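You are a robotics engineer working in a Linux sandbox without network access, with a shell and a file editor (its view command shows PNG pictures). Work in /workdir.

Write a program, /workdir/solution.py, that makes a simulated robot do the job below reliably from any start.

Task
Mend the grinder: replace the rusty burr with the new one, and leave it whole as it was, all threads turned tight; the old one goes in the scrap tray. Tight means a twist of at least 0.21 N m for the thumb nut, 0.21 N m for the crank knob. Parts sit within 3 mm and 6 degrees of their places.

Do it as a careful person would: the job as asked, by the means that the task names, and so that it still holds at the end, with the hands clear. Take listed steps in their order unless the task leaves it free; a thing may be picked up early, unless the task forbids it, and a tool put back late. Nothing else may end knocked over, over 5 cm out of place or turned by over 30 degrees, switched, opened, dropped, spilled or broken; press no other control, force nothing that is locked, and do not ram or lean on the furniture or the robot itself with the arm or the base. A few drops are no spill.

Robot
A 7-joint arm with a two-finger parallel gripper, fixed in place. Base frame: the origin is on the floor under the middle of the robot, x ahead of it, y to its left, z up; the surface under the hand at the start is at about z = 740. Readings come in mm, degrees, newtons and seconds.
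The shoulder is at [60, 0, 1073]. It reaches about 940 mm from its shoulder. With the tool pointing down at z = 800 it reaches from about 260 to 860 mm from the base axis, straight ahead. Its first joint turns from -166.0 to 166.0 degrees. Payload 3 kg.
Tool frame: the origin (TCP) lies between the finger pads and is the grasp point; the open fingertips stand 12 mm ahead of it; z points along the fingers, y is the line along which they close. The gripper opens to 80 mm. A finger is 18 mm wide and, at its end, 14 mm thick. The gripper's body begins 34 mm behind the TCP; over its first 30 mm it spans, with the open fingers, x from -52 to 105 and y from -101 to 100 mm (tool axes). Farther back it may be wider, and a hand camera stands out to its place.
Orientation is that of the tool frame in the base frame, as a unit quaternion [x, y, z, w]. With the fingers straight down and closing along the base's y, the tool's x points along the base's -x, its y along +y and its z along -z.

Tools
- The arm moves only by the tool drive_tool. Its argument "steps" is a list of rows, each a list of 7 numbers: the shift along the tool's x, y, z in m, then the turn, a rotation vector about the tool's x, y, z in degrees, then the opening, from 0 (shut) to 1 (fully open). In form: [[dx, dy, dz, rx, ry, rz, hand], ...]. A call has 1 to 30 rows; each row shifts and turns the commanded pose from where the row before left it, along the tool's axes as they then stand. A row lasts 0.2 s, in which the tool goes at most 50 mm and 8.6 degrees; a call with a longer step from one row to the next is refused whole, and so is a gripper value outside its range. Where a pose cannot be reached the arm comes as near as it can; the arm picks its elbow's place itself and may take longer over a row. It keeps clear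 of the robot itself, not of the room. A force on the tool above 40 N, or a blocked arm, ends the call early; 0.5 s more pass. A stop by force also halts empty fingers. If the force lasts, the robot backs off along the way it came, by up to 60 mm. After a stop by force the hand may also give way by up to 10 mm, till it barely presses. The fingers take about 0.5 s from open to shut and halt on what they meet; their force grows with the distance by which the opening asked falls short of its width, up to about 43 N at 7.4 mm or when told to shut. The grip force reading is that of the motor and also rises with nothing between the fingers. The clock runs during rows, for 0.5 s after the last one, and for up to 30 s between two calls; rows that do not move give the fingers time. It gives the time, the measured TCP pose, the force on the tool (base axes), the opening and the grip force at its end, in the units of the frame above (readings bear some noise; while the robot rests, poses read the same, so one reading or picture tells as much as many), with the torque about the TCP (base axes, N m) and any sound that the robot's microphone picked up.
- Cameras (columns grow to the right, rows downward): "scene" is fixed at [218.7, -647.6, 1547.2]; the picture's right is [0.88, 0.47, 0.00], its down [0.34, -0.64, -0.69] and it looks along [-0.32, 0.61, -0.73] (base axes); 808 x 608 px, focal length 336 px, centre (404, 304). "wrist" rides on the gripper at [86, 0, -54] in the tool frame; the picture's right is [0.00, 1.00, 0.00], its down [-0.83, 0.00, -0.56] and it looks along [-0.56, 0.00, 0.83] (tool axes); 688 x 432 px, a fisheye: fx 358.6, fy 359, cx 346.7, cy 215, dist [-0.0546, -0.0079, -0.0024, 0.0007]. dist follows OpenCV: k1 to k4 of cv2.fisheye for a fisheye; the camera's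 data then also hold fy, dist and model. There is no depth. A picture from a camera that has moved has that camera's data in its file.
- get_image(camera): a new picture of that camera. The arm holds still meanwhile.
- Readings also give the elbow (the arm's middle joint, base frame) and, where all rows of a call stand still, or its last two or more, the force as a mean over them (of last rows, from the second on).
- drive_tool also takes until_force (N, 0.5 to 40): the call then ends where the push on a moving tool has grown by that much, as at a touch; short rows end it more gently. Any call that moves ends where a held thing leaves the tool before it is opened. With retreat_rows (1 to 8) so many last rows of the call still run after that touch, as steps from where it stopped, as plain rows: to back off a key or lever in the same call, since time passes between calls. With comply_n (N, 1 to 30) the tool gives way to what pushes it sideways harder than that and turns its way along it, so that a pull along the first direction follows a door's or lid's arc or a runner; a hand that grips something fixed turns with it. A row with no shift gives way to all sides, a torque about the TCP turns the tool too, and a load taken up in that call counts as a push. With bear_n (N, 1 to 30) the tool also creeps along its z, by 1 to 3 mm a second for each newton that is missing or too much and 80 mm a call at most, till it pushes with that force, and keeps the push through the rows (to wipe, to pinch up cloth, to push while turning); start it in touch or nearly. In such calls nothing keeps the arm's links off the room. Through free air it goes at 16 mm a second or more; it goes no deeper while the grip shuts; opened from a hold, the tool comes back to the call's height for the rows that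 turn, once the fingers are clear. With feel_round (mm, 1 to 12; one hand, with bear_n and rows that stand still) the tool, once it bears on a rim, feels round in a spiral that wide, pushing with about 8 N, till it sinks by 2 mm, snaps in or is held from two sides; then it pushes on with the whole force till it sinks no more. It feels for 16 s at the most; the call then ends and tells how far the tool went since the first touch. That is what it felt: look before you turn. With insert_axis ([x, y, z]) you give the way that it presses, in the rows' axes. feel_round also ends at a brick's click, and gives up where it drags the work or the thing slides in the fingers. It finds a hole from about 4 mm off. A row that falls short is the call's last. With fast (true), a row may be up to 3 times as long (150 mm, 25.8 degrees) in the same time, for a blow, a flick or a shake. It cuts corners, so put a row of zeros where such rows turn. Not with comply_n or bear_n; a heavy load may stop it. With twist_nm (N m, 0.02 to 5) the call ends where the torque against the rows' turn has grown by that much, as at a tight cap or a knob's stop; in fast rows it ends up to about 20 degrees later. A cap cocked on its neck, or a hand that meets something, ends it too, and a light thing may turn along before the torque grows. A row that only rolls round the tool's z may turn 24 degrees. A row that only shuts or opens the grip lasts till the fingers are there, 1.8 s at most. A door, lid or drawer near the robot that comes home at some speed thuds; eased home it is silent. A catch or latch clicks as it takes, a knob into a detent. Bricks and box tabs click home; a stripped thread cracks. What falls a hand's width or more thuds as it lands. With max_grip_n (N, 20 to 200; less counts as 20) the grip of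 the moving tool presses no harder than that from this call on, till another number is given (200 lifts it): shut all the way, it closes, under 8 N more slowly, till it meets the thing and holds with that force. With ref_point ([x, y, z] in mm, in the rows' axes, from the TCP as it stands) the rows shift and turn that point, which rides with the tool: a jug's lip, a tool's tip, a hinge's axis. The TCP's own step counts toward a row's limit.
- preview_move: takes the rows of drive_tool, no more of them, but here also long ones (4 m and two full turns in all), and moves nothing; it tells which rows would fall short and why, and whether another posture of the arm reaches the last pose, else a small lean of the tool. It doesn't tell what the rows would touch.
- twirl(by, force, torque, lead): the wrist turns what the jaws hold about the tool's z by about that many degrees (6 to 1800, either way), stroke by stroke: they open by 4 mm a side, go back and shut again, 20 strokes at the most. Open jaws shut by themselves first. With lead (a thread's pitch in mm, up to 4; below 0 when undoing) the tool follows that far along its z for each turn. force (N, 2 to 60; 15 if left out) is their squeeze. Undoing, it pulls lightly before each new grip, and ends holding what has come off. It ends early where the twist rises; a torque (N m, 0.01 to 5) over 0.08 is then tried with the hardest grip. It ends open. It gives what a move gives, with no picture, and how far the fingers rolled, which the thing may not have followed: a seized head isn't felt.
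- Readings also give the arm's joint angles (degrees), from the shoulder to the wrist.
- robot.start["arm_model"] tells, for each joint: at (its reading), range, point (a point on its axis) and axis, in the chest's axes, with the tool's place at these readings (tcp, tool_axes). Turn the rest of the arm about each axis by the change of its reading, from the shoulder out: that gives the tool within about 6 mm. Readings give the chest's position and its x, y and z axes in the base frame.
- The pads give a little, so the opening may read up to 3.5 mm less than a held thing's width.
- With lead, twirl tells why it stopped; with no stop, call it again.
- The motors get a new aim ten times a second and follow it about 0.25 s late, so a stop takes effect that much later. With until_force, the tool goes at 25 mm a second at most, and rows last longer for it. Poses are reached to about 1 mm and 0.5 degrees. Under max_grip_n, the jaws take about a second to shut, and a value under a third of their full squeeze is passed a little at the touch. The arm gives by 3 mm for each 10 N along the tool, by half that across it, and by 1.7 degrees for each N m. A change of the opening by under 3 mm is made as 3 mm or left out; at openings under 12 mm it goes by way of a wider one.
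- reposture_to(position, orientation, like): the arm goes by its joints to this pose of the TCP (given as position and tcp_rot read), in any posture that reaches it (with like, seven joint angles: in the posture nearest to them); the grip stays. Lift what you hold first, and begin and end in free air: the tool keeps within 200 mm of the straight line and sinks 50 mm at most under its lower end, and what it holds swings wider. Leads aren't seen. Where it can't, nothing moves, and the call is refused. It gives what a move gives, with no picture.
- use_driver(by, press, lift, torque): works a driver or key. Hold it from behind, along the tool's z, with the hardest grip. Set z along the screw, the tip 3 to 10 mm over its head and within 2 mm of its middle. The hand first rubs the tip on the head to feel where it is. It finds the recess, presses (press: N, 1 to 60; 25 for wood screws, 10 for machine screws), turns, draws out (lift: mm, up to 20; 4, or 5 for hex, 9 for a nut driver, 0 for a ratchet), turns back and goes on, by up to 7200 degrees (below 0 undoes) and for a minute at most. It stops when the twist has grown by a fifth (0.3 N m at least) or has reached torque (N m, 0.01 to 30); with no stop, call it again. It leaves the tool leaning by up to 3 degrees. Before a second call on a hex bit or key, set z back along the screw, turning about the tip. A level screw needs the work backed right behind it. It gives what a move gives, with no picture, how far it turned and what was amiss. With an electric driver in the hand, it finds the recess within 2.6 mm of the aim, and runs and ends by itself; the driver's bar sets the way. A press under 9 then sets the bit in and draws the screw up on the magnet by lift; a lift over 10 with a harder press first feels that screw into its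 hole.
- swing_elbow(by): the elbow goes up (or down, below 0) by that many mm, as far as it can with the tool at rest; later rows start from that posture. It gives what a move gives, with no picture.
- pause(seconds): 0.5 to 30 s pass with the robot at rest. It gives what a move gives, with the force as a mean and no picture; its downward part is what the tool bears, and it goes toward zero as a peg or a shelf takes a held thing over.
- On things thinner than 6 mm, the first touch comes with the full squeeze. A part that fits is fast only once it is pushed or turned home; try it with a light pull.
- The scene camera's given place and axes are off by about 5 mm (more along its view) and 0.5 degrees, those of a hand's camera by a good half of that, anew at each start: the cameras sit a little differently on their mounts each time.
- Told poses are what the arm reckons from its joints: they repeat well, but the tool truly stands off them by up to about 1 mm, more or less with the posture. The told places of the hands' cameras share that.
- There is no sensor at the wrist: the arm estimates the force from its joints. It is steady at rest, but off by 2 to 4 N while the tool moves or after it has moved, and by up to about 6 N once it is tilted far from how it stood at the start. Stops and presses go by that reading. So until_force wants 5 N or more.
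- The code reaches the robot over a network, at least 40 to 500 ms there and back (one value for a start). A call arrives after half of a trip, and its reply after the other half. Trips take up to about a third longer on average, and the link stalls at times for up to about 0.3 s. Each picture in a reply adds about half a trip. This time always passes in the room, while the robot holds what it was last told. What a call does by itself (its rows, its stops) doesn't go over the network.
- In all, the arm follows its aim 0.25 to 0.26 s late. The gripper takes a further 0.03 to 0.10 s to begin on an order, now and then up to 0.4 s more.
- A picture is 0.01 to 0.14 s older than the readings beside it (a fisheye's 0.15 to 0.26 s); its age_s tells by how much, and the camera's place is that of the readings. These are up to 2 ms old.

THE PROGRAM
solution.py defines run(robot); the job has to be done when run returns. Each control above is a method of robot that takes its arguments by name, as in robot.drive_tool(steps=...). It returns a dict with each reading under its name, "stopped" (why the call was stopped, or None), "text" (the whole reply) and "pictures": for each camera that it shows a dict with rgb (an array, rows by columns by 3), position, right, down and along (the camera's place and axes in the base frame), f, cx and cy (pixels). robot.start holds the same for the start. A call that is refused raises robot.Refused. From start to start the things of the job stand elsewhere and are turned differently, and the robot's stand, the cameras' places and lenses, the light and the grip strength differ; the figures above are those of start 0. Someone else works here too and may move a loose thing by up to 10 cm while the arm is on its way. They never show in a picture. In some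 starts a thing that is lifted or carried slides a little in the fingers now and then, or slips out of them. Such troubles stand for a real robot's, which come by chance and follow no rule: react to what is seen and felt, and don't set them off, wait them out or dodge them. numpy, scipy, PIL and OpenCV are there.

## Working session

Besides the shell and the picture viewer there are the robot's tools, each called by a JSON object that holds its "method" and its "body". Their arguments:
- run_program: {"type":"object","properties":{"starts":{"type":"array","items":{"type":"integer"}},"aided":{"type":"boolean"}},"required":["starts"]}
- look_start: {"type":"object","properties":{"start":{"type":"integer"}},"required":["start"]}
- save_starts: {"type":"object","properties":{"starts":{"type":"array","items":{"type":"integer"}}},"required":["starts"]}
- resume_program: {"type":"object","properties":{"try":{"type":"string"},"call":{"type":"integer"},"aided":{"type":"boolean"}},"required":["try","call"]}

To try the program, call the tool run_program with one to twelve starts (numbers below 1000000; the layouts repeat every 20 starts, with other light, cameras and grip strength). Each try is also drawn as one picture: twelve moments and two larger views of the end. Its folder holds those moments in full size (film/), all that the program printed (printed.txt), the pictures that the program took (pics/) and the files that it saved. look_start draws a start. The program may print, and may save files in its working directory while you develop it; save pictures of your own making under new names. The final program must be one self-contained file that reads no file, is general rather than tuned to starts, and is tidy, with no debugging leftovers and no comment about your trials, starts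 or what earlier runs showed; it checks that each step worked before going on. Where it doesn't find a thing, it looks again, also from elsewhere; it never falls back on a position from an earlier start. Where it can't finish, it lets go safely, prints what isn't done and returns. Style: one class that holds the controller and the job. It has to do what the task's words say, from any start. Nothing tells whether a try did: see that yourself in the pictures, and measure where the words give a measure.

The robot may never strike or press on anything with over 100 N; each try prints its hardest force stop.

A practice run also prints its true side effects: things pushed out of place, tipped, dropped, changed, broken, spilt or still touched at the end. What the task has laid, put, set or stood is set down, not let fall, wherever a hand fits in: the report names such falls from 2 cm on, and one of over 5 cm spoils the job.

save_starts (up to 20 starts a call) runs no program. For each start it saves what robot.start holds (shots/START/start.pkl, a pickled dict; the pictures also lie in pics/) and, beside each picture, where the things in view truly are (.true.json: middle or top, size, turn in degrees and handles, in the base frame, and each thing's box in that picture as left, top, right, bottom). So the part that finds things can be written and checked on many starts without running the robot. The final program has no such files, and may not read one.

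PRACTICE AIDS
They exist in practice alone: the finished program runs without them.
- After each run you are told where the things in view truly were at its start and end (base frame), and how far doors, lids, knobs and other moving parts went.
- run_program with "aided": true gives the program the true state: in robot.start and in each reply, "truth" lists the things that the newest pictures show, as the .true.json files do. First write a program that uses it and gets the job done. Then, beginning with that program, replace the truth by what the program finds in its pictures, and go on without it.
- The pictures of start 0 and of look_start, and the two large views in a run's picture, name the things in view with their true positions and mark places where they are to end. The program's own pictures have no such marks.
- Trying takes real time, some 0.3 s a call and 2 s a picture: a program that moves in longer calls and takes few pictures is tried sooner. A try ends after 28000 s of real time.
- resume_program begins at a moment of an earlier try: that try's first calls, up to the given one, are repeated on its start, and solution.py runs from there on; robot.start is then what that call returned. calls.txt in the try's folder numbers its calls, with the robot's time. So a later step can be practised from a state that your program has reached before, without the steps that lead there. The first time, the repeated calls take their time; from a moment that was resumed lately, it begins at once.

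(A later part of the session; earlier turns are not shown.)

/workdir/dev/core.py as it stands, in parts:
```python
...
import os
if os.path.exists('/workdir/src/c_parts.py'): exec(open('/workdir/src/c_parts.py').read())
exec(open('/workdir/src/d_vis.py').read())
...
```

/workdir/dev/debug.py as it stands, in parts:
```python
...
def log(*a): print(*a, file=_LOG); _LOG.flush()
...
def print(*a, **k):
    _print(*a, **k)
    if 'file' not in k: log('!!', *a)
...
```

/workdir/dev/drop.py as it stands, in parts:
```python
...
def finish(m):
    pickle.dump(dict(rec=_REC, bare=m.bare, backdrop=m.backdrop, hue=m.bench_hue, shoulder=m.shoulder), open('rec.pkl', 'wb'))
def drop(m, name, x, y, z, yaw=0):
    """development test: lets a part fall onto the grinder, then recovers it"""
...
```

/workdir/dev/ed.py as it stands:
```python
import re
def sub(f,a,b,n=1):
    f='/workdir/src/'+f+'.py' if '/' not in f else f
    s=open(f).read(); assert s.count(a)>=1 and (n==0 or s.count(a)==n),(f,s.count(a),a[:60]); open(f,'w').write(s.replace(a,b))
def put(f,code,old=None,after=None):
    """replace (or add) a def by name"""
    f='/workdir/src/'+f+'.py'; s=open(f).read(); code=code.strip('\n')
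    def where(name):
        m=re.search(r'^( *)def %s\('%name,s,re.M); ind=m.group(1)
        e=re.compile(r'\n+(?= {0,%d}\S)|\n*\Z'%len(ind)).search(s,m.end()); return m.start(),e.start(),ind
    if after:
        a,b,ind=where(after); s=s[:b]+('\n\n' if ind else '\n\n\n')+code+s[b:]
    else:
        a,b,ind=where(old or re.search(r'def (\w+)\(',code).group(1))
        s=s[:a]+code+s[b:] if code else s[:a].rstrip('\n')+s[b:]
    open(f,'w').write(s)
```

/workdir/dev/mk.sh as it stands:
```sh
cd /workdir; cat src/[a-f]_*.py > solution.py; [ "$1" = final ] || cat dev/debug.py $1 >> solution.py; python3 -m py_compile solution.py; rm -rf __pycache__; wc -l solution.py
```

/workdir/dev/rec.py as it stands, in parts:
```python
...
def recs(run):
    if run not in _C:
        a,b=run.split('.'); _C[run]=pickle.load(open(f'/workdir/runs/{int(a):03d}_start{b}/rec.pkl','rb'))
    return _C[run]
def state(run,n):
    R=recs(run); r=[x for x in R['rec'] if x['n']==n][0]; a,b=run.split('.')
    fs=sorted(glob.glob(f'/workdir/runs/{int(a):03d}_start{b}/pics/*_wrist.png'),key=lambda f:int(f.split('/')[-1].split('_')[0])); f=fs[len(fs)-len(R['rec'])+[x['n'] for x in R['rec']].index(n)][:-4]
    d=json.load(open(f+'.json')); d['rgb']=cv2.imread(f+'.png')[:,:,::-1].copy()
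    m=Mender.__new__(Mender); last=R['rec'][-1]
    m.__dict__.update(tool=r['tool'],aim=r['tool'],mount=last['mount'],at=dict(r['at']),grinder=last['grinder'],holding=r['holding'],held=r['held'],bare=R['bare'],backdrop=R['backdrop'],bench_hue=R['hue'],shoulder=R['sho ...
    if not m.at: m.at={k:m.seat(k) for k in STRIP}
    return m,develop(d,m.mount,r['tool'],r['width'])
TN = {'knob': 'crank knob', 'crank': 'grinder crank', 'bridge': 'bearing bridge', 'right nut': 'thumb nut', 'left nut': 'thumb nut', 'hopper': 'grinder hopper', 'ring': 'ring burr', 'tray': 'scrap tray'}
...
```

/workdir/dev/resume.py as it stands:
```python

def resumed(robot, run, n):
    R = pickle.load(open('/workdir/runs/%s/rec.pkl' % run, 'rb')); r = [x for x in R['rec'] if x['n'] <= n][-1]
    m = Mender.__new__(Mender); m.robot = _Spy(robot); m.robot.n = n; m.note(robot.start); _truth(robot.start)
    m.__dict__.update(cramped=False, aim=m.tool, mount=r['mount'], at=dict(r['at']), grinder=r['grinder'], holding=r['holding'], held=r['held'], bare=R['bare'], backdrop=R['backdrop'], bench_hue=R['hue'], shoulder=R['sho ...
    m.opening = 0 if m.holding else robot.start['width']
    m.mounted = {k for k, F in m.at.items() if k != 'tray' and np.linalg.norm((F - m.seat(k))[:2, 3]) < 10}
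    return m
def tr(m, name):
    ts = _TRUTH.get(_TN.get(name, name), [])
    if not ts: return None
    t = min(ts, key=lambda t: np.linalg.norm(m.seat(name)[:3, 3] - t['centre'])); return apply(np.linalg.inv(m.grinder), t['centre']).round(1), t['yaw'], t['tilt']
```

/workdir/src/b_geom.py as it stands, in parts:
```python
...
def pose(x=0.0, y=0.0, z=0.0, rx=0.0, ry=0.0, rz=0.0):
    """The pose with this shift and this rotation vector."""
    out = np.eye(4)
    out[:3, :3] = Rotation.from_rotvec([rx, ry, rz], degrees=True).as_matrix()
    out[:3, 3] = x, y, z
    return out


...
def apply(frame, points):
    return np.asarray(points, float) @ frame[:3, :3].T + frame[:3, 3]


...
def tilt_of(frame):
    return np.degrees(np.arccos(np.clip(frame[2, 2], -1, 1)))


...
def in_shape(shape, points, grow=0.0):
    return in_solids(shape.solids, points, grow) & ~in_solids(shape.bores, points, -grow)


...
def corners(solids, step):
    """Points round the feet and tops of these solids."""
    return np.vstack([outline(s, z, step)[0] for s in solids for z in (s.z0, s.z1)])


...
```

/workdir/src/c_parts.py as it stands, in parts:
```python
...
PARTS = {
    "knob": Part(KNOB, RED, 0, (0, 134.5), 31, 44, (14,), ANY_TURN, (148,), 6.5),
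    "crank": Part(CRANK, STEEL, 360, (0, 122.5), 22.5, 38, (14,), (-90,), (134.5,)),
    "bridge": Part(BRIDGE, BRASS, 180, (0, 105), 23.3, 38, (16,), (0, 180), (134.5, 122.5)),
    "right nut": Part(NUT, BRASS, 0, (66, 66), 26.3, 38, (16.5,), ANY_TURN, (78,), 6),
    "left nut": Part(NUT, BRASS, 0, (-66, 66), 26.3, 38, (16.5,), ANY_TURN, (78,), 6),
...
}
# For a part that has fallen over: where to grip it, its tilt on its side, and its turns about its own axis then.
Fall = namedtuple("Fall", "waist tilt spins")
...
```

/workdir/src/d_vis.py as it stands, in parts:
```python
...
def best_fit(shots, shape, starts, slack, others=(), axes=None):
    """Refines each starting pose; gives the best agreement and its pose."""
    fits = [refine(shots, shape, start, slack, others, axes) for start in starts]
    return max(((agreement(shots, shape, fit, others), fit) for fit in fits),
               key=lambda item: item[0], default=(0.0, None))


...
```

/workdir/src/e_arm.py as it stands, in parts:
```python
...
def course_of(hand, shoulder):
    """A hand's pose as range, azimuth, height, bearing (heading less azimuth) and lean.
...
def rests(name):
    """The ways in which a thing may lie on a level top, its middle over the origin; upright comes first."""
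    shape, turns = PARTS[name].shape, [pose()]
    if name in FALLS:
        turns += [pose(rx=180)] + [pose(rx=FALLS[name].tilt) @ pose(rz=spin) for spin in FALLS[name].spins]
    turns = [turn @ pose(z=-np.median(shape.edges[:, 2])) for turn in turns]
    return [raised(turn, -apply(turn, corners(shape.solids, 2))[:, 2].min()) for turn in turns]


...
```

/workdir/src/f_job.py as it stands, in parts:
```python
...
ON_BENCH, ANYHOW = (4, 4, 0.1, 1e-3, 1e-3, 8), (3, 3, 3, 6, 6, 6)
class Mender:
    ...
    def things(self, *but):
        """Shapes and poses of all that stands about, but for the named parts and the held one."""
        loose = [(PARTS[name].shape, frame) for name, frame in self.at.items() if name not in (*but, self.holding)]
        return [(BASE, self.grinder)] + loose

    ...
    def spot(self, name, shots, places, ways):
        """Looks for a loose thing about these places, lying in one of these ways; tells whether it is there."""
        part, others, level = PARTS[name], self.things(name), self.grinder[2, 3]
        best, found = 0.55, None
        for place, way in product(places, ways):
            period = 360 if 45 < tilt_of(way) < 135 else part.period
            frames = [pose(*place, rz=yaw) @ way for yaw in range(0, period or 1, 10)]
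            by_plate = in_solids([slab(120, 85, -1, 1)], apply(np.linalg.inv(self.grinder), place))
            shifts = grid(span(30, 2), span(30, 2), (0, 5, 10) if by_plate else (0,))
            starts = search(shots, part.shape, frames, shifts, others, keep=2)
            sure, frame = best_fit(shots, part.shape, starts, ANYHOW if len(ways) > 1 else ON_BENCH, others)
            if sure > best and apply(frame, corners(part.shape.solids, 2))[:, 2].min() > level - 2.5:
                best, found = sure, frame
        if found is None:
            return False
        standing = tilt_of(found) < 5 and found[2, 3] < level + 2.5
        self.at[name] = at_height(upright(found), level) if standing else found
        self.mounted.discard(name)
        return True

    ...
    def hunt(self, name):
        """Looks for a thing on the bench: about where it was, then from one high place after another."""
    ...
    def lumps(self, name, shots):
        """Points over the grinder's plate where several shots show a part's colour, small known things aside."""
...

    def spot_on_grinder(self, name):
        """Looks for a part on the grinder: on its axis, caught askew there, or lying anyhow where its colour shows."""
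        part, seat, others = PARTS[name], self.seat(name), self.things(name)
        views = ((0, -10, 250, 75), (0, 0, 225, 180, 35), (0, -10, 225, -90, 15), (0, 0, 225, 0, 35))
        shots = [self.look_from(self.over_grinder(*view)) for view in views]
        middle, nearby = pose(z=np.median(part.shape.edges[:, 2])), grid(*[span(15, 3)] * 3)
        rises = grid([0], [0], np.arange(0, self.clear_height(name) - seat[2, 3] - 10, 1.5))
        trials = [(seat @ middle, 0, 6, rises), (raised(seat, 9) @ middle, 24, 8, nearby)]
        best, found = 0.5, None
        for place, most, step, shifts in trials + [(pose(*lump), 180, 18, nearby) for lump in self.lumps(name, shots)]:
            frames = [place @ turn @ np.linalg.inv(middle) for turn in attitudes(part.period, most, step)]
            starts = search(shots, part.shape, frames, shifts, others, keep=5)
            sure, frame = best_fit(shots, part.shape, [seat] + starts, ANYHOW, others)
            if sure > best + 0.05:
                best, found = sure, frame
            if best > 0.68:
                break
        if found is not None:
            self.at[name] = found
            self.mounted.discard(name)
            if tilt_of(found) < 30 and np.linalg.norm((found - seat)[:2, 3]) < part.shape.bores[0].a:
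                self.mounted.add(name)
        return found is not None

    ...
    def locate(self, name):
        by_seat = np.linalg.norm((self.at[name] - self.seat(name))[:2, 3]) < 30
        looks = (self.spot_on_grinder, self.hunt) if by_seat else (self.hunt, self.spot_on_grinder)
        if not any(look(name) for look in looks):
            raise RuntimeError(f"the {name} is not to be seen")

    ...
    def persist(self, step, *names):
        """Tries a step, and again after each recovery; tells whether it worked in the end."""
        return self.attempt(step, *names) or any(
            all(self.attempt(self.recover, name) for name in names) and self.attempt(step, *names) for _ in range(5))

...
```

{"method": "resume_program", "body": {"try": "031_start40", "call": 511, "aided": true}}

```text
start 40: the program ran to its end; ended at 1941 s after 209 calls; force stops 0; side effects: none; picture: runs/038_start40/film.png
truly, at the start (base frame, mm): new burr middle [660.0, 313.0, 755.0], turned -158.0 degrees; ring burr middle [550.0, 409.0, 787.0], turned -45.0 degrees; grinder hopper middle [550.0, 409.0, 822.0], turned -45.0 degrees; bearing bridge middle [550.0, 409.0, 854.0], turned -45.0 degrees; grinder crank middle [578.0, 437.0, 890.0], turned -45.0 degrees; thumb nut middle [503.0, 455.0, 814.0], turned -45.0 degrees; thumb nut middle [597.0, 362.0, 814.0], turned -45.0 degrees; crank knob middle [550.0, 409.0, 884.0], turned -45.0 degrees; scrap tray top [425.0, 678.0, 744.0], turned -153.0 degrees
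truly, at the end (base frame, mm): new burr middle [550.0, 409.0, 793.0], turned -135.0 degrees; ring burr middle [550.0, 408.0, 787.0], turned -44.0 degrees; grinder hopper middle [550.0, 408.0, 822.0], turned -45.0 degrees; bearing bridge middle [551.0, 409.0, 854.0], turned -46.0 degrees; grinder crank middle [580.0, 438.0, 888.0], turned -45.0 degrees; thumb nut middle [503.0, 455.0, 814.0], turned -158.0 degrees; thumb nut middle [597.0, 362.0, 814.0], turned 176.0 degrees; crank knob middle [856.0, 306.0, 752.0], turned -66.0 degrees; rusty burr middle [734.0, 225.0, 755.0], turned -51.0 degrees; scrap tray top [425.0, 678.0, 744.0], turned -153.0 degrees; leaflet middle [830.0, 511.0, 873.0], turned -51.0 degrees; scrap tray middle [425.0, 678.0, 752.0], turned -63.0 degrees
Trouble: something is in the fingers' way.
Trouble: the knob is not to be seen.
```

```bash
cd /workdir; grep -v " press \| hold \| closed " runs/038_start40/log.txt | cut -c1-170
```

```text
== persist take_off knob #511 t=0 cpu=1
#### drop knob 0 0 160 0 cpu 1
  #513 confirm knob True [0.76 0.77 0.77] [  21. -160.   -0.] ERR [ 0.5 -0.9  0.3] yaw -154.2/-46.0 tilt 0.0/0
  #517 confirm knob True [0.75 0.75 0.68] [  21. -160.    0.] ERR [ 0.4 -0.9  0.4] yaw -154.2/-46.0 tilt 0.0/0
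== recover knob #525 t=1352 cpu=2
  on_grinder knob True [0.71 0.7 ] [  0.  -0. 140.] ERR [ 1.1  0.1 -0.1] yaw -45.4/-131.0 tilt 3.3/0
  #556 confirm knob True [0.76 0.75 0.75] [  21. -160.   -0.] ERR [1.4 0.1 0.3] yaw -154.6/-133.0 tilt 0.0/0
#### result knob True ERR [1.4 0.1 0.3] yaw -154.6/-133.0 tilt 0.0/0 (array([  20.5, -160.6,    9.7]), -133.0, 0)
#### drop knob 14 -10 175 0 cpu 4
  #558 confirm knob True [0.75 0.75 0.75] [  21. -160.   -0.] ERR [1.3 0.2 0.3] yaw -154.6/-133.0 tilt 0.0/0
  #562 confirm knob True [0.72 0.72 0.64] [  21. -160.   -0.] ERR [1.3 0.  0.2] yaw -154.6/-133.0 tilt 0.0/0
  #569 SOUND ['heard: thud']
== recover knob #571 t=1471 cpu=4
  #577 swing [35.7, 1.3, 4.0, 114.2, -0.3, 64.5, -99.7]
  on_grinder knob False [0.3  0.3  0.3  0.36 0.36 0.35 0.24 0.29] [ 14. -10. 175.] ERR [-216.2  188.5  175.2] yaw -44.9/8.0 tilt 0.1/0
== hunt knob #584 t=1513 cpu=7
  spot knob True [0.85 0.51 0.28 0.25] ERR [0.3 0.3 0.3] yaw -0.2/8.0 tilt 0.0/0
#### result knob True ERR [0.3 0.3 0.3] yaw -0.2/8.0 tilt 0.0/0 (array([299.8,   9.8,   9.7]), 8.0, 0)
#### drop knob 50 -40 175 0 cpu 9
  #594 confirm knob True [0.75 0.75 0.73] [300.  10.  -0.] ERR [0.3 0.4 0.3] yaw -0.2/8.0 tilt 0.0/0
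  #598 confirm knob True [0.73 0.73 0.61] [300.  10.  -0.] ERR [0.2 0.3 0.3] yaw -0.2/8.0 tilt 0.0/0
  #604 SOUND ['heard: thud']
== recover knob #606 t=1572 cpu=9
== hunt knob #607 t=1573 cpu=9
  spot knob True [0.57 0.54 0.54 0.38] ERR [ 0.2 -2.   2.2] yaw -73.0/-64.0 tilt 67.1/38
== rescue knob #615 t=1596 cpu=11
  #618 STOPPED stopped in row 6: the force on the tool changed by as much as was asked; the commanded pose now lies on the row's line, as far along as the tool got [0.2, 
  #620 STOPPED stopped in row 3: the force on the tool changed by as much as was asked; the commanded pose now lies on the row's line, as far along as the tool got [0.2, 
!! Trouble: something is in the fingers' way.
== recover knob #621 t=1613 cpu=11
== hunt knob #622 t=1614 cpu=11
  spot knob False [0.51 0.5  0.45 0.41] ERR [-0.8 -1.   3.2] yaw -73.0/-66.0 tilt 67.1/39
  spot knob False [0.31 0.24 0.19 0.19] ERR [-0.8 -1.   3.2] yaw -73.0/-66.0 tilt 67.1/39
  #641 swing [44.7, 1.5, -7.4, 113.8, 0.4, 64.9, -7.7]
  spot knob False [0.16 0.15 0.15 0.15] ERR [-0.8 -1.   3.2] yaw -73.0/-66.0 tilt 67.1/39
  #650 swing [5.2, 1.5, -11.3, 113.8, 0.3, 65.0, 49.7]
  spot knob False [0.2  0.2  0.18 0.13] ERR [-0.8 -1.   3.2] yaw -73.0/-66.0 tilt 67.1/39
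  spot knob False [0.31 0.22 0.18 0.11] ERR [-0.8 -1.   3.2] yaw -73.0/-66.0 tilt 67.1/39
  spot knob False [0.39 0.28 0.25 0.25] ERR [-0.8 -1.   3.2] yaw -73.0/-66.0 tilt 67.1/39
  #677 swing [36.5, 1.2, -3.2, 114.2, 0.2, 64.4, 49.8]
  spot knob False [0.18 0.17 0.16 0.08] ERR [-0.8 -1.   3.2] yaw -73.0/-66.0 tilt 67.1/39
  spot knob False [0.32 0.3  0.16 0.05] ERR [-0.8 -1.   3.2] yaw -73.0/-66.0 tilt 67.1/39
  spot knob False [0.17 0.15 0.11 0.11] ERR [-0.8 -1.   3.2] yaw -73.0/-66.0 tilt 67.1/39
  spot knob False [0.23 0.18 0.17 0.1 ] ERR [-0.8 -1.   3.2] yaw -73.0/-66.0 tilt 67.1/39
  on_grinder knob False [0.34 0.34 0.34 0.23 0.36 0.31 0.33 0.33] [293. 150.  11.] ERR [-0.8 -1.   3.2] yaw -73.0/-66.0 tilt 67.1/39
!! Trouble: the knob is not to be seen.
#### result knob False ERR [-0.8 -1.   3.2] yaw -73.0/-66.0 tilt 67.1/39 (array([288.4, 142.8,  11.7]), -66.0, 39)
```

```bash
cd /workdir && cat > /tmp/p.py <<'E'
exec(open('dev/ed.py').read())
s=open('src/c_parts.py').read()
a=s.index('# For a part that has fallen over'); b=s.index('STRIP = ')
s=s[:a]+'''# For a part that has fallen over: where to grip it, and the turns about its own axis at which it may lie.
Fall = namedtuple("Fall", "waist spins")
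FALLS = {
    "knob": Fall((0, 0, 14), (0,)),
    "crank": Fall((0, 79, 34), (-90, 90, 0, 180)),
    "bridge": Fall((0, 0, 7), (-11, 0, 11, 90)),
    "right nut": Fall((0, 0, 13), (0,)),
    "left nut": Fall((0, 0, 13), (0,)),
    "hopper": Fall((0, 0, 36), (-13, 0, 13, 90)),
    "ring": Fall((0, 0, 20), (0,)),
    "rusty burr": Fall((0, 0, 29), (0, 30, 60)),
    "new burr": Fall((0, 0, 29), (0, 30, 60)),
}
'''+s[b:]
open('src/c_parts.py','w').write(s)
sub('e_arm','''    """The ways in which a thing may lie on a level top, its middle over the origin; upright comes first."""
    shape, turns = PARTS[name].shape, [pose()]
    if name in FALLS:
        turns += [pose(rx=180)] + [pose(rx=FALLS[name].tilt) @ pose(rz=spin) for spin in FALLS[name].spins]
''','''    """The ways in which a thing may lie on a level top, its middle over the origin; the likeliest come first."""
    shape, turns = PARTS[name].shape, [pose()]
    if name in FALLS:
        tilts = (90, 110, 36, 162, 18, 144, 54, 72, 127)
        turns += [pose(rx=180)] + [pose(rx=tilt) @ pose(rz=spin) for tilt, spin in product(tilts, FALLS[name].spins)]
''')
sub('f_job','period = 360 if 45 < tilt_of(way) < 135 else part.period','period = 360 if 5 < tilt_of(way) < 175 else part.period')
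sub('f_job','''        best, found = 0.55, None
        for place, way''','''        best, found = 0.53, None
        for place, way''')
sub('f_job','''            if sure > best and apply(frame''','''            if sure > best + 0.03 and apply(frame''')
E
python3 /tmp/p.py
cat > dev/g30.py <<'E'
exec(open('dev/rec.py').read())
import re
np.set_printoptions(precision=2,suppress=True,linewidth=200)
run,name=sys.argv[1:3]; R=recs(run)['rec']; ns=[r['n'] for r in R]
_a=agreement; AG=[]
def agreement(*a,**k):
    v=_a(*a,**k); AG.append(v); return v
b=[course_of(r['tool'],recs(run)['shoulder'])[3] for r in R]
for i in range(len(R)-2):
    if np.allclose(b[i:i+3],[320,200,80],atol=3) and int(sys.argv[3])<=ns[i]<=int(sys.argv[4]):
        S=[state(run,n) for n in ns[i:i+3]]; m=S[0][0]; m.mounted=set(); shots=[s for _,s in S]
        T=[t for mm,_ in S for t in mm.truth.get(TN.get(name,name),[])]
        hand=R[i]['tool'][:3,3]; near=[t for t in T if np.linalg.norm((t['centre']-hand)[:2])<140]
        place=np.r_[(near[0]['centre'] if near else hand)[:2]+np.array([4,-5]),m.grinder[2,3]]
        AG.clear(); t0=time.time(); ok=m.spot(name,shots,[place],rests(name))
        print(ns[i],ok,np.sort(AG)[::-1][:8],m.at[name][:3,3],'tilt %.0f'%tilt_of(m.at[name]),near and (near[0]['centre'],near[0]['tilt']),'%.0fs'%(time.time()-t0))
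E
python3 dev/g30.py 38.40 knob 0 999
```

```text
588 True [0.84 0.83 0.83 0.52 0.49 0.46 0.46 0.46] [770.37 204.37 740.34] tilt 0 ([770.0, 204.0, 750.0], 0) 8s
611 True [0.86 0.86 0.65 0.64 0.63 0.63 0.6  0.57] [856.58 312.62 745.08] tilt 37 ([855.0, 307.0, 753.0], 38) 7s
626 True [0.75 0.72 0.65 0.59 0.57 0.56 0.55 0.54] [856.56 312.6  745.07] tilt 37 ([856.0, 306.0, 752.0], 39) 7s
633 False [0.41 0.38 0.37 0.36 0.35 0.34 0.34 0.33] [864.   307.83 751.26] tilt 67 [] 10s
644 False [0.2  0.18 0.18 0.17 0.17 0.17 0.17 0.16] [864.   307.83 751.26] tilt 67 [] 8s
653 False [0.21 0.2  0.2  0.19 0.19 0.19 0.19 0.18] [864.   307.83 751.26] tilt 67 [] 8s
664 False [0.55 0.54 0.54 0.52 0.47 0.43 0.42 0.39] [864.   307.83 751.26] tilt 67 [] 7s
671 False [0.32 0.31 0.31 0.31 0.3  0.3  0.28 0.28] [864.   307.83 751.26] tilt 67 [] 13s
682 False [0.22 0.19 0.19 0.19 0.19 0.17 0.17 0.17] [864.   307.83 751.26] tilt 67 [] 8s
689 False [0.38 0.35 0.33 0.32 0.3  0.3  0.29 0.28] [864.   307.83 751.26] tilt 67 [] 9s
699 False [0.22 0.19 0.18 0.18 0.17 0.17 0.16 0.16] [864.   307.83 751.26] tilt 67 [] 8s
706 False [0.21 0.21 0.19 0.18 0.16 0.16 0.16 0.15] [864.   307.83 751.26] tilt 67 [] 8s
```

```bash
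cd /workdir && cat runs/02[1-9]_start*/log.txt runs/03*_start*/log.txt | grep "  spot " | python3 -c "
import sys,re,collections
d=collections.defaultdict(list)
for l in sys.stdin:
    m=re.match(r'  spot (.*) (True|False) \[(.*?)\]',l)
    if m and m.group(3): d[m.group(1),m.group(2)].append(float(m.group(3).split()[0]))
for k in sorted(d): v=sorted(d[k]); print(k,len(v),v[:10] if k[1]=='True' else v[-8:])
"; cat > /tmp/q.py <<'E'
exec(open('dev/rec.py').read())
ims=[state('38.40',n)[1].rgb.clip(0,255).astype(np.uint8) for n in (611,613,626,664,666,668)]
cv2.imwrite('dev/a.png',np.vstack([np.hstack(ims[:3]),np.hstack(ims[3:])])[:,:,::-1])
E
python3 /tmp/q.py
```

```text
('bridge', 'False') 26 [0.54, 0.54, 0.55, 0.56, 0.56, 0.57, 0.58, 0.6]
('bridge', 'True') 9 [0.64, 0.69, 0.69, 0.71, 0.81, 0.84, 0.84, 0.86, 0.87]
('crank', 'False') 1 [0.3]
('crank', 'True') 8 [0.65, 0.67, 0.69, 0.75, 0.77, 0.78, 0.78, 0.8]
('hopper', 'False') 83 [0.51, 0.52, 0.58, 0.58, 0.61, 0.63, 0.72, 0.77]
('hopper', 'True') 2 [0.75, 0.76]
('knob', 'False') 10 [0.18, 0.2, 0.23, 0.31, 0.31, 0.32, 0.39, 0.51]
('knob', 'True') 8 [0.57, 0.72, 0.76, 0.84, 0.85, 0.86, 0.86, 0.86]
('left nut', 'False') 1 [0.33]
('left nut', 'True') 11 [0.73, 0.74, 0.77, 0.81, 0.81, 0.81, 0.85, 0.86, 0.86, 0.87]
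('new burr', 'False') 25 [0.44, 0.45, 0.46, 0.47, 0.47, 0.47, 0.48, 0.49]
('new burr', 'True') 74 [0.61, 0.67, 0.68, 0.68, 0.69, 0.69, 0.69, 0.69, 0.7, 0.7]
('right nut', 'False') 12 [0.3, 0.31, 0.31, 0.32, 0.35, 0.35, 0.41, 0.49]
('right nut', 'True') 17 [0.78, 0.78, 0.79, 0.79, 0.79, 0.79, 0.8, 0.81, 0.81, 0.81]
('ring', 'False') 1 [0.13]
('ring', 'True') 2 [0.89, 0.95]
('rusty burr', 'True') 47 [0.75, 0.76, 0.81, 0.82, 0.82, 0.82, 0.82, 0.82, 0.82, 0.83]
('tray', 'False') 466 [0.54, 0.54, 0.54, 0.55, 0.55, 0.55, 0.55, 0.55]
('tray', 'True') 60 [0.55, 0.55, 0.56, 0.56, 0.56, 0.57, 0.57, 0.57, 0.58, 0.59]
```

View /workdir/dev/a.png

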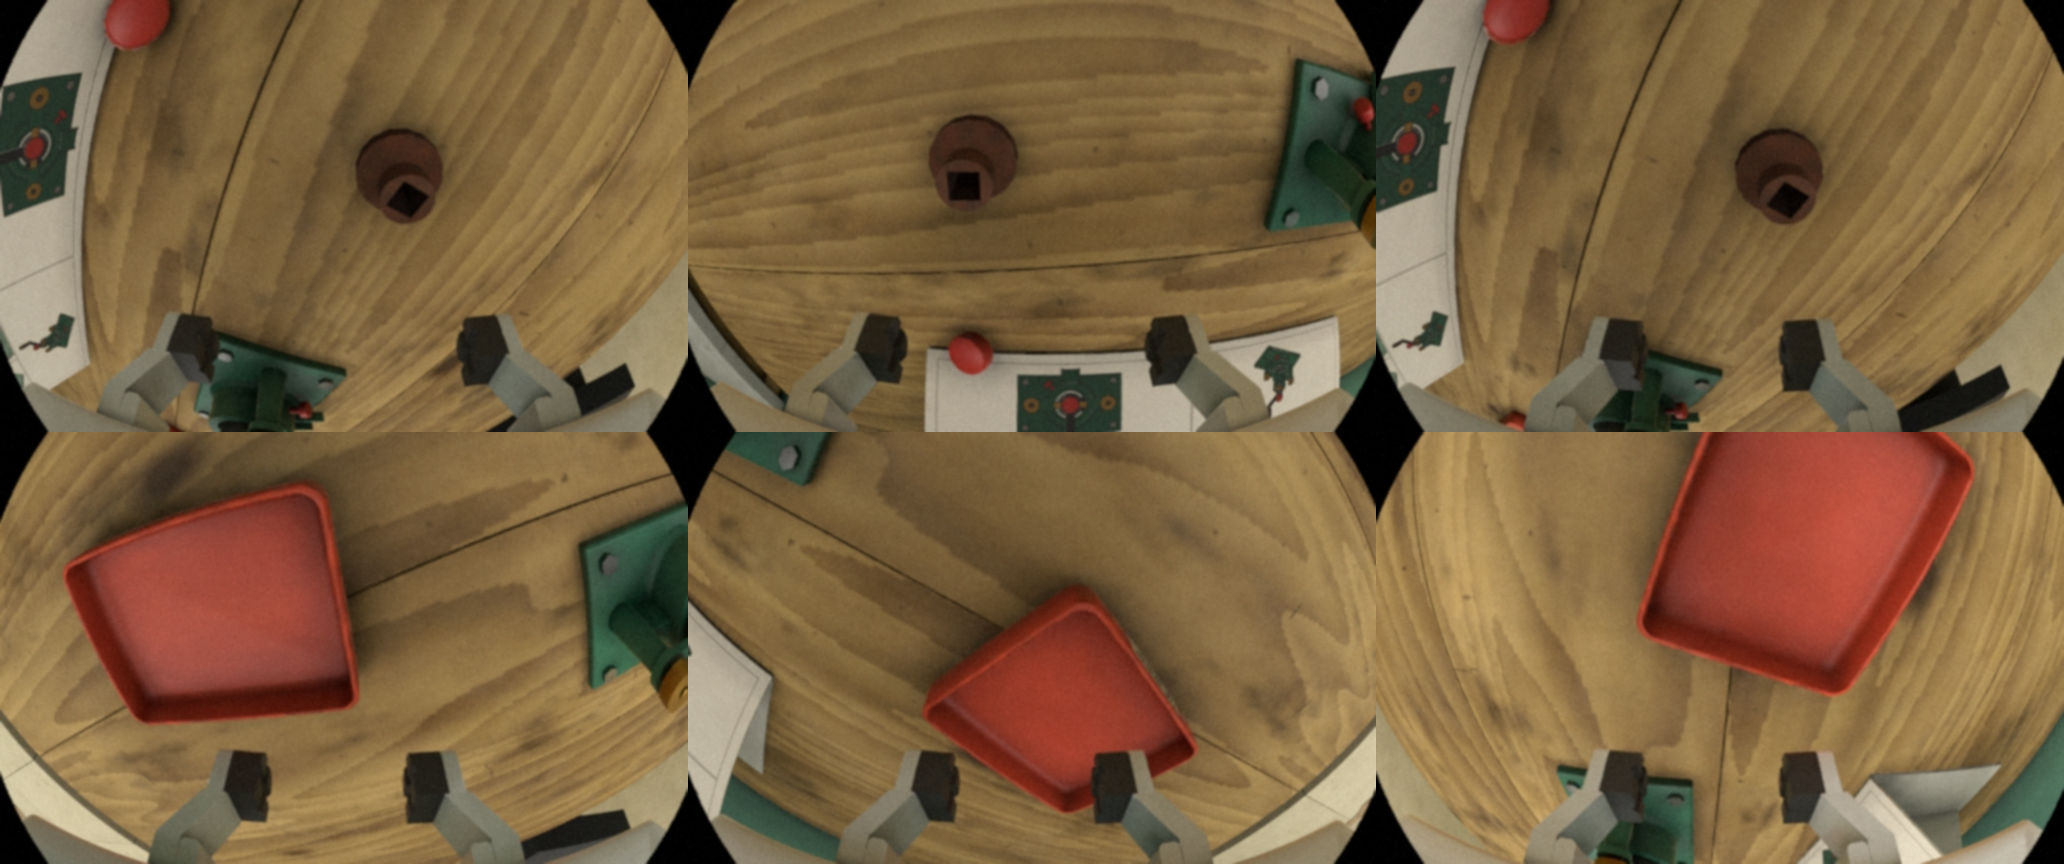

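```bash
cd /workdir && cat runs/03[13]_start*/log.txt | grep "  spot tray" | cut -c13-24 | sort | tr '\n' ' '; cat > /tmp/p.py <<'E'
exec(open('dev/ed.py').read())
sub('f_job','best, found = 0.53, None','best, found = 0.57, None')
E
python3 /tmp/p.py
cat > /tmp/x.py <<'E'
def run(robot):
    m=resumed(robot,'031_start40',511)
    try:
        for name,cases in (('crank',[(3,2,160),(15,-20,165),(40,-60,165,30),(-20,-50,165,0)]),('bridge',[(2,1,160),(12,-8,165),(35,-30,165)])):
            if not m.persist(m.take_off,name): break
            if not all(drop(m,name,*c) for c in cases): break
    except Exception: log(traceback.format_exc())
    finish(m)
E
sh dev/mk.sh "dev/resume.py dev/drop.py /tmp/x.py"
```

```text
True [0.67 0 True [0.69 0 True [0.7  0 True [0.71 0 True [0.71 0 True [0.72 0 True [0.72 0 True [0.72 0 True [0.73 0 True [0.73 0 True [0.73 0 True [0.74 0 True [0.74 0 True [0.76 0 True [0.77 0 True [0.77 0 True [0.78 0 True [0.78 0 True [0.79 0 True [0.79 0 True [0.79 0 True [0.8 0. True [0.81 0 True [0.81 0 1602 solution.py
```

{"method": "resume_program", "body": {"try": "031_start40", "call": 511, "aided": true}}

```text
start 40: the program ran to its end; ended at 1478 s after 51 calls; force stops 0; side effects: none; picture: runs/039_start40/film.png
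truly, at the start (base frame, mm): new burr middle [660.0, 313.0, 755.0], turned -158.0 degrees; ring burr middle [550.0, 409.0, 787.0], turned -45.0 degrees; grinder hopper middle [550.0, 409.0, 822.0], turned -45.0 degrees; bearing bridge middle [550.0, 409.0, 854.0], turned -45.0 degrees; grinder crank middle [578.0, 437.0, 890.0], turned -45.0 degrees; thumb nut middle [503.0, 455.0, 814.0], turned -45.0 degrees; thumb nut middle [597.0, 362.0, 814.0], turned -45.0 degrees; crank knob middle [550.0, 409.0, 884.0], turned -45.0 degrees; scrap tray top [425.0, 678.0, 744.0], turned -153.0 degrees
truly, at the end (base frame, mm): new burr middle [550.0, 409.0, 793.0], turned -135.0 degrees; ring burr middle [550.0, 408.0, 787.0], turned -44.0 degrees; grinder hopper middle [550.0, 408.0, 822.0], turned -45.0 degrees; bearing bridge middle [551.0, 409.0, 854.0], turned -46.0 degrees; grinder crank middle [657.0, 501.0, 753.0], turned 88.0 degrees; thumb nut middle [503.0, 455.0, 814.0], turned -158.0 degrees; thumb nut middle [597.0, 362.0, 814.0], turned 176.0 degrees; crank knob middle [452.0, 282.0, 750.0], turned -46.0 degrees; rusty burr middle [734.0, 225.0, 755.0], turned -51.0 degrees; scrap tray top [425.0, 678.0, 744.0], turned -153.0 degrees; leaflet middle [830.0, 510.0, 873.0], turned -51.0 degrees; scrap tray middle [425.0, 678.0, 752.0], turned -63.0 degrees
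Trouble: the hand has no room to take the crank up.
Trouble: the hand has no room to take the crank up.
```

```bash
cd /workdir; grep -v " press \| hold \| closed \| swing \|confirm.*True" runs/039_start40/log.txt | cut -c1-170
```

```text
== persist take_off crank #511 t=0 cpu=0
#### drop crank 3 2 160 0 cpu 2
  #539 SOUND ['heard: thud']
== recover crank #541 t=1379 cpu=3
  on_grinder crank True [0.21 0.23 0.21 0.22 0.22 0.22 0.21 0.26 0.26 0.27 0.25 0.22 0.21 0.68 0.33 0.29 0.34 0.44] [ 24. -16.  45.] ERR [ -91.3 -149.1   -5.6] yaw -162.8
== rescue crank #552 t=1414 cpu=106
!! Trouble: the hand has no room to take the crank up.
== recover crank #552 t=1414 cpu=106
  on_grinder crank True [0.22 0.26 0.24 0.24 0.2  0.21 0.22 0.21 0.27 0.25 0.23 0.24 0.22 0.   0.63 0.33 0.33 0.36 0.22 0.   0.   0.14 0.4  0.5  0.22 0.6  0.57 0.4  0.52 
== rescue crank #562 t=1478 cpu=334
!! Trouble: the hand has no room to take the crank up.
#### result crank False ERR [ -91.1 -149.   -18.5] yaw -164.2/88.0 tilt 87.4/86 (array([  9.8, 139.9,  12.7]), 88.0, 86)
```

```bash
cd /workdir && cat > /tmp/p.py <<'E'
exec(open('dev/ed.py').read())
F='f_job'
put(F,'''
    def likeliest(self, name, shots, starts, slack):
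        """Of the fits from these starts that sink neither into the bench nor into other things, the best."""
        shape, others, fits = PARTS[name].shape, self.things(name), [(0.0, None)]
        for start in starts:
            sure, frame = best_fit(shots, shape, [start], slack, others)
            points = apply(frame, corners(shape.solids, 2))
            sunk = [in_shape(other, apply(np.linalg.inv(place), points), -3) for other, place in others]
            if np.any(sunk, 0).mean() < 0.04 and points[:, 2].min() > self.grinder[2, 3] - 2.5:
                fits.append((sure, frame))
        return max(fits, key=lambda fit: fit[0])
''',after='blots')
sub(F,'''            sure, frame = best_fit(shots, part.shape, starts, ANYHOW if len(ways) > 1 else ON_BENCH, others)
            if sure > best + 0.03 and apply(frame, corners(part.shape.solids, 2))[:, 2].min() > level - 2.5:
''','''            sure, frame = self.likeliest(name, shots, starts, ANYHOW if len(ways) > 1 else ON_BENCH)
            if sure > best + 0.03:
''')
sub(F,'''    def spot_on_grinder(self, name):
        """Looks for a part on the grinder: on its axis, caught askew there, or lying anyhow where its colour shows."""''',
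'''    def spot_on_grinder(self, name, anywhere):
        """Looks for a part on the grinder: on its axis, caught askew there, or anywhere that its colour shows."""''')
sub(F,'''        best, found = 0.5, None
        for place, most, step, shifts in trials + [(pose(*lump), 180, 18, nearby) for lump in self.lumps(name, shots)]:
''','''        if anywhere:
            trials += [(pose(*lump), 180, 18, nearby) for lump in self.lumps(name, shots)]
        best, found = 0.5, None
        for place, most, step, shifts in trials:
''')
sub(F,'''best_fit(shots, part.shape, [seat] + starts, ANYHOW, others)''','''self.likeliest(name, shots, [seat] + starts, ANYHOW)''')
sub(F,'''        looks = (self.spot_on_grinder, self.hunt) if by_seat else (self.hunt, self.spot_on_grinder)
        if not any(look(name) for look in looks):
''','''        if not (by_seat and self.spot_on_grinder(name, False) or self.hunt(name) or self.spot_on_grinder(name, True)):
''')
E
python3 /tmp/p.py; sh dev/mk.sh "dev/resume.py dev/drop.py /tmp/x.py"
```

```text
1614 solution.py
```

{"method": "resume_program", "body": {"try": "031_start40", "call": 511, "aided": true}}

```text
start 40: the program ran to its end; ended at 4307 s after 617 calls; force stops 0; side effects: none; picture: runs/040_start40/film.png
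truly, at the start (base frame, mm): new burr middle [660.0, 313.0, 755.0], turned -158.0 degrees; ring burr middle [550.0, 409.0, 787.0], turned -45.0 degrees; grinder hopper middle [550.0, 409.0, 822.0], turned -45.0 degrees; bearing bridge middle [550.0, 409.0, 854.0], turned -45.0 degrees; grinder crank middle [578.0, 437.0, 890.0], turned -45.0 degrees; thumb nut middle [503.0, 455.0, 814.0], turned -45.0 degrees; thumb nut middle [597.0, 362.0, 814.0], turned -45.0 degrees; crank knob middle [550.0, 409.0, 884.0], turned -45.0 degrees; scrap tray top [425.0, 678.0, 744.0], turned -153.0 degrees
truly, at the end (base frame, mm): ring burr middle [550.0, 408.0, 787.0], turned -44.0 degrees; grinder hopper middle [550.0, 408.0, 822.0], turned -45.0 degrees; bearing bridge middle [351.0, 496.0, 749.0], turned -135.0 degrees; grinder crank middle [583.0, 223.0, 768.0], turned 83.0 degrees; thumb nut middle [503.0, 455.0, 814.0], turned -158.0 degrees; thumb nut middle [597.0, 362.0, 814.0], turned 176.0 degrees; crank knob middle [452.0, 282.0, 750.0], turned -46.0 degrees; rusty burr middle [734.0, 225.0, 755.0], turned -51.0 degrees; scrap tray top [425.0, 678.0, 744.0], turned -153.0 degrees; scrap tray middle [425.0, 678.0, 752.0], turned -63.0 degrees
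Trouble: the hand has no room to take the crank up.
```

```bash
cd /workdir; grep -v " press \| hold \| closed \| swing \|confirm.*True" runs/040_start40/log.txt | cut -c1-170
```

```text
== persist take_off crank #511 t=0 cpu=1
#### drop crank 3 2 160 0 cpu 2
  #536 STOPPED stopped in row 15: the held thing left the tool; the commanded pose is now the measured one [0.8, -0.6, -0.6] 0.0 [557.0, 361.9, 915.1]
*k)
                      ~^^^^^^^^^^^^^^^
  File "solution.py", line 686, in drive
    raise RuntimeError(f"the {name} slipped out of the fingers")
RuntimeError: the crank slipped out of the fingers

== recover crank #536 t=1370 cpu=3
== hunt crank #537 t=1372 cpu=3
  spot crank True [0.71 0.57 0.45 0.4  0.4  0.36] ERR [ 0.5 -0.4 -0.7] yaw -34.6/-36.0 tilt 84.9/86
== rescue crank #545 t=1393 cpu=44
  #555 let_go 23.5 [535.  23. 776.  90.  52.] tilt 21
  spot crank True [0.74 0.73 0.71 0.51 0.44 0.35] ERR [ 1.1 -0.4  0.3] yaw 113.1/113.0 tilt 0.0/0
#### result crank True ERR [ 1.1 -0.4  0.3] yaw 113.1/113.0 tilt 0.0/0 (array([ 163.3, -108.3,   27.7]), 113.0, 0)
#### drop crank 15 -20 165 0 cpu 84
== recover crank #579 t=1552 cpu=85
  on_grinder crank False [0.2  0.23 0.2  0.26 0.22 0.23 0.2  0.25 0.25 0.24 0.24 0.25] [ 15. -20. 165.] ERR [-103.4  -40.8  180.1] yaw -45.1/-96.0 tilt 0.3/86
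== hunt crank #590 t=1587 cpu=135
  spot crank True [0.6  0.59 0.55 0.55 0.5  0.48] ERR [149.6 -57.4  12.8] yaw 40.1/-96.0 tilt 59.1/86
== rescue crank #598 t=1643 cpu=173
!! Trouble: the hand has no room to take the crank up.
== recover crank #598 t=1643 cpu=173
== hunt crank #599 t=1675 cpu=173
  spot crank True [0.73 0.73 0.45 0.42 0.39 0.39] ERR [ 0.1  0.6 -1. ] yaw -91.6/-96.0 tilt 84.9/86
== rescue crank #607 t=1702 cpu=214
  #617 let_go 56.3 [534.  23. 766.  75.  52.] tilt 61
  spot crank False [0.4  0.39 0.38 0.36 0.34 0.33] ERR [ 42.3 -44.4  39.7] yaw 102.4/-163.0 tilt 61.0/86
== hunt crank #625 t=1790 cpu=256
  spot crank True [0.77 0.45 0.43 0.42 0.41 0.35] ERR [ 0.8  1.  -0.8] yaw -162.1/-163.0 tilt 85.7/86
== rescue crank #633 t=1846 cpu=297
  #643 let_go 23.5 [534.  23. 776.  90.  52.] tilt 9
  spot crank True [0.76 0.75 0.55 0.4  0.39 0.38] ERR [ 0.5 -0.1  0.3] yaw 109.8/110.0 tilt 0.0/0
== rescue crank #651 t=1931 cpu=338
  spot crank True [0.73 0.67 0.57 0.48 0.45 0.38] ERR [1.2 0.5 0.3] yaw 113.1/113.0 tilt 0.0/0
#### result crank True ERR [1.2 0.5 0.3] yaw 113.1/113.0 tilt 0.0/0 (array([ 154.1, -104.7,   27.7]), 113.0, 0)
#### drop crank 40 -60 165 30 cpu 378
  #671 STOPPED stopped in row 6: the force on the tool changed by as much as was asked; the commanded pose now lies on the row's line, as far along as the tool got [-0.8,
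  #675 confirm crank False [0.15 0.3  0.52 0.19 0.16 0.52 0.52 0.51 0.09] [169. -67.   0.] ERR [20.3  8.5  0.4] yaw 113.0/113.0 tilt 0.0/0
       ~~~~~~~~~^^^^^^^^^^^^^^^^^^^^^^^^^^^^^^^^^^^^^^^^
  File "solution.py", line 1084, in pick
    raise RuntimeError(f"the {name} is not where it was")
RuntimeError: the crank is not where it was

== recover crank #675 t=2051 cpu=379
== hunt crank #676 t=2053 cpu=379
  spot crank False [0.44 0.43 0.42 0.39 0.38 0.37] ERR [20.3  8.5  0.4] yaw 113.0/113.0 tilt 0.0/0
  spot crank True [0.74 0.68 0.54 0.45 0.43 0.38] ERR [0.9 0.1 0.3] yaw 113.1/113.0 tilt 0.0/0
#### result crank True ERR [0.9 0.1 0.3] yaw 113.1/113.0 tilt 0.0/0 (array([ 146.4, -123.8,   27.7]), 113.0, 0)
#### drop crank -20 -50 165 0 cpu 458
== recover crank #726 t=2233 cpu=462
== hunt crank #727 t=2234 cpu=462
  spot crank False [0.53 0.51 0.51 0.5  0.5  0.49] ERR [-24.2  12.7  82.7] yaw -44.9/126.0 tilt 0.1/114
  spot crank False [0.38 0.36 0.35 0.34 0.34 0.34] ERR [-24.2  12.7  82.7] yaw -44.9/126.0 tilt 0.1/114
  spot crank False [0.41 0.4  0.4  0.38 0.37 0.35] ERR [-24.2  12.7  82.7] yaw -44.9/126.0 tilt 0.1/114
  spot crank False [0.23 0.23 0.22 0.21 0.21 0.2 ] ERR [-24.2  12.7  82.7] yaw -44.9/126.0 tilt 0.1/114
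  spot crank False [0.54 0.54 0.48 0.46 0.46 0.45] ERR [-24.2  12.7  82.7] yaw -44.9/126.0 tilt 0.1/114
  spot crank False [0.57 0.44 0.42 0.42 0.39 0.38] ERR [-24.2  12.7  82.7] yaw -44.9/126.0 tilt 0.1/114
  spot crank False [0.58 0.55 0.51 0.51 0.49 0.45] ERR [-24.2  12.7  82.7] yaw -44.9/126.0 tilt 0.1/114
  spot crank False [0.38 0.36 0.34 0.33 0.33 0.32] ERR [-24.2  12.7  82.7] yaw -44.9/126.0 tilt 0.1/114
  spot crank False [0.43 0.41 0.4  0.39 0.36 0.35] ERR [-24.2  12.7  82.7] yaw -44.9/126.0 tilt 0.1/114
  spot crank False [0.51 0.49 0.4  0.39 0.39 0.39] ERR [-24.2  12.7  82.7] yaw -44.9/126.0 tilt 0.1/114
  spot crank False [0.5  0.47 0.45 0.41 0.39 0.38] ERR [-24.2  12.7  82.7] yaw -44.9/126.0 tilt 0.1/114
  spot crank False [0.3  0.27 0.27 0.27 0.26 0.24] ERR [-24.2  12.7  82.7] yaw -44.9/126.0 tilt 0.1/114
  spot crank False [0.6  0.5  0.41 0.39 0.38 0.37] ERR [-24.2  12.7  82.7] yaw -44.9/126.0 tilt 0.1/114
  spot crank False [0.58 0.55 0.5  0.48 0.45 0.45] ERR [-24.2  12.7  82.7] yaw -44.9/126.0 tilt 0.1/114
  spot crank False [0.29 0.28 0.27 0.27 0.26 0.26] ERR [-24.2  12.7  82.7] yaw -44.9/126.0 tilt 0.1/114
  spot crank False [0.47 0.47 0.44 0.43 0.42 0.37] ERR [-24.2  12.7  82.7] yaw -44.9/126.0 tilt 0.1/114
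  spot crank False [0.48 0.47 0.47 0.46 0.41 0.41] ERR [-24.2  12.7  82.7] yaw -44.9/126.0 tilt 0.1/114
  spot crank False [0.55 0.55 0.44 0.42 0.41 0.41] ERR [-24.2  12.7  82.7] yaw -44.9/126.0 tilt 0.1/114
  spot crank False [0.24 0.23 0.21 0.21 0.21 0.21] ERR [-24.2  12.7  82.7] yaw -44.9/126.0 tilt 0.1/114
  spot crank False [0.55 0.5  0.48 0.41 0.39 0.38] ERR [-24.2  12.7  82.7] yaw -44.9/126.0 tilt 0.1/114
  on_grinder crank True [0.2  0.22 0.24 0.2  0.2  0.2  0.2  0.27 0.29 0.27 0.25 0.26 0.2  0.55 0.32 0.29 0.54 0.48 0.2  0.29 0.52 0.37 0.36 0.36 0.2  0.73 0.73 0.46 0.41 
== rescue crank #900 t=3388 cpu=1574
  #910 let_go 23.5 [535.  23. 836.  90.  52.] tilt 74
  spot crank False [0.38 0.36 0.31 0.31 0.31 0.3 ] ERR [ -9.4 -12.5  30.3] yaw 138.1/85.0 tilt 74.5/0
== hunt crank #918 t=3477 cpu=1612
  spot crank True [0.78 0.77 0.63 0.59 0.52 0.5 ] ERR [1.1 0.3 0.3] yaw 84.9/85.0 tilt 0.0/0
#### result crank True ERR [1.1 0.3 0.3] yaw 84.9/85.0 tilt 0.0/0 (array([ 152.7, -109. ,   27.7]), 85.0, 0)
== persist take_off bridge #926 t=3533 cpu=1651
#### drop bridge 2 1 160 0 cpu 1653
== recover bridge #959 t=3632 cpu=1654
  on_grinder bridge True [0.8  0.8  0.79 0.79 0.8  0.55] [  0.   0. 105.] ERR [ 1.2 -0.1 -0.3] yaw -44.3/-44.0 tilt 0.5/0
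#### result bridge True ERR [0.8 0.4 0. ] yaw -25.4/-26.0 tilt 0.0/0 (array([-179.6, -100.6,    8.7]), -26.0, 0)
#### drop bridge 12 -8 165 0 cpu 1657
== recover bridge #999 t=3723 cpu=1658
  on_grinder bridge False [0.28 0.28 0.29 0.29 0.26 0.28 0.28 0.32 0.33 0.31 0.31 0.34] [ 12.  -7. 165.] ERR [ 35.2 149.3 164.9] yaw -44.8/-99.0 tilt 0.1/180
== hunt bridge #1009 t=3755 cpu=1679
  spot bridge True [0.76 0.76 0.76 0.75 0.75 0.75] ERR [ 1.5 -0.2 -0.6] yaw 80.8/-99.0 tilt 178.3/180
== rescue bridge #1017 t=3802 cpu=1711
  #1026 let_go 57.2 [575.  59. 756.  75.  52.] tilt 105
  spot bridge True [0.75 0.75 0.75 0.75 0.75 0.67] ERR [ 0.9  0.4 -0.6] yaw -135.3/-135.0 tilt 89.7/90
== rescue bridge #1034 t=3885 cpu=1745
  #1042 let_go 57.4 [574.  59. 756.  75.  52.] tilt 13
  spot bridge True [0.79 0.79 0.79 0.79 0.79 0.79] ERR [0.8 0.5 0.1] yaw 42.9/-137.0 tilt 0.0/0
#### result bridge True ERR [0.8 0.5 0.1] yaw 42.9/-137.0 tilt 0.0/0 (array([-200.1,  -81.5,    8.7]), -137.0, 0)
#### drop bridge 35 -30 165 0 cpu 1778
== recover bridge #1064 t=4023 cpu=1779
== hunt bridge #1065 t=4024 cpu=1779
  spot bridge True [0.84 0.84 0.84 0.84 0.84 0.84] ERR [ 1.   0.1 -0.5] yaw 17.2/17.0 tilt 179.7/180
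== rescue bridge #1073 t=4048 cpu=1811
  #1085 STOPPED stopped in row 6: the force on the tool changed by as much as was asked; the commanded pose now lies on the row's line, as far along as the tool got [0.8,
  #1086 let_go 22.4 [552.  58. 769. 180. -25.] tilt 117
  spot bridge True [0.81 0.81 0.81 0.81 0.81 0.81] ERR [ 0.7  0.9 -0.5] yaw 31.0/31.0 tilt 179.6/180
== rescue bridge #1094 t=4140 cpu=1846
  #1104 let_go 57.2 [574.  59. 757.  75.  52.] tilt 103
  spot bridge True [0.79 0.79 0.79 0.79 0.79 0.78] ERR [ 0.4  0.4 -0.6] yaw -135.2/-135.0 tilt 89.8/90
== rescue bridge #1112 t=4229 cpu=1880
  #1120 let_go 57.4 [575.  59. 756.  75.  52.] tilt 12
  spot bridge True [0.8  0.8  0.8  0.8  0.8  0.79] ERR [0.3 0.8 0.1] yaw 45.0/-135.0 tilt 0.0/0
#### result bridge True ERR [0.3 0.8 0.1] yaw 45.0/-135.0 tilt 0.0/0 (array([-203. ,  -80.1,    8.7]), -135.0, 0)
```

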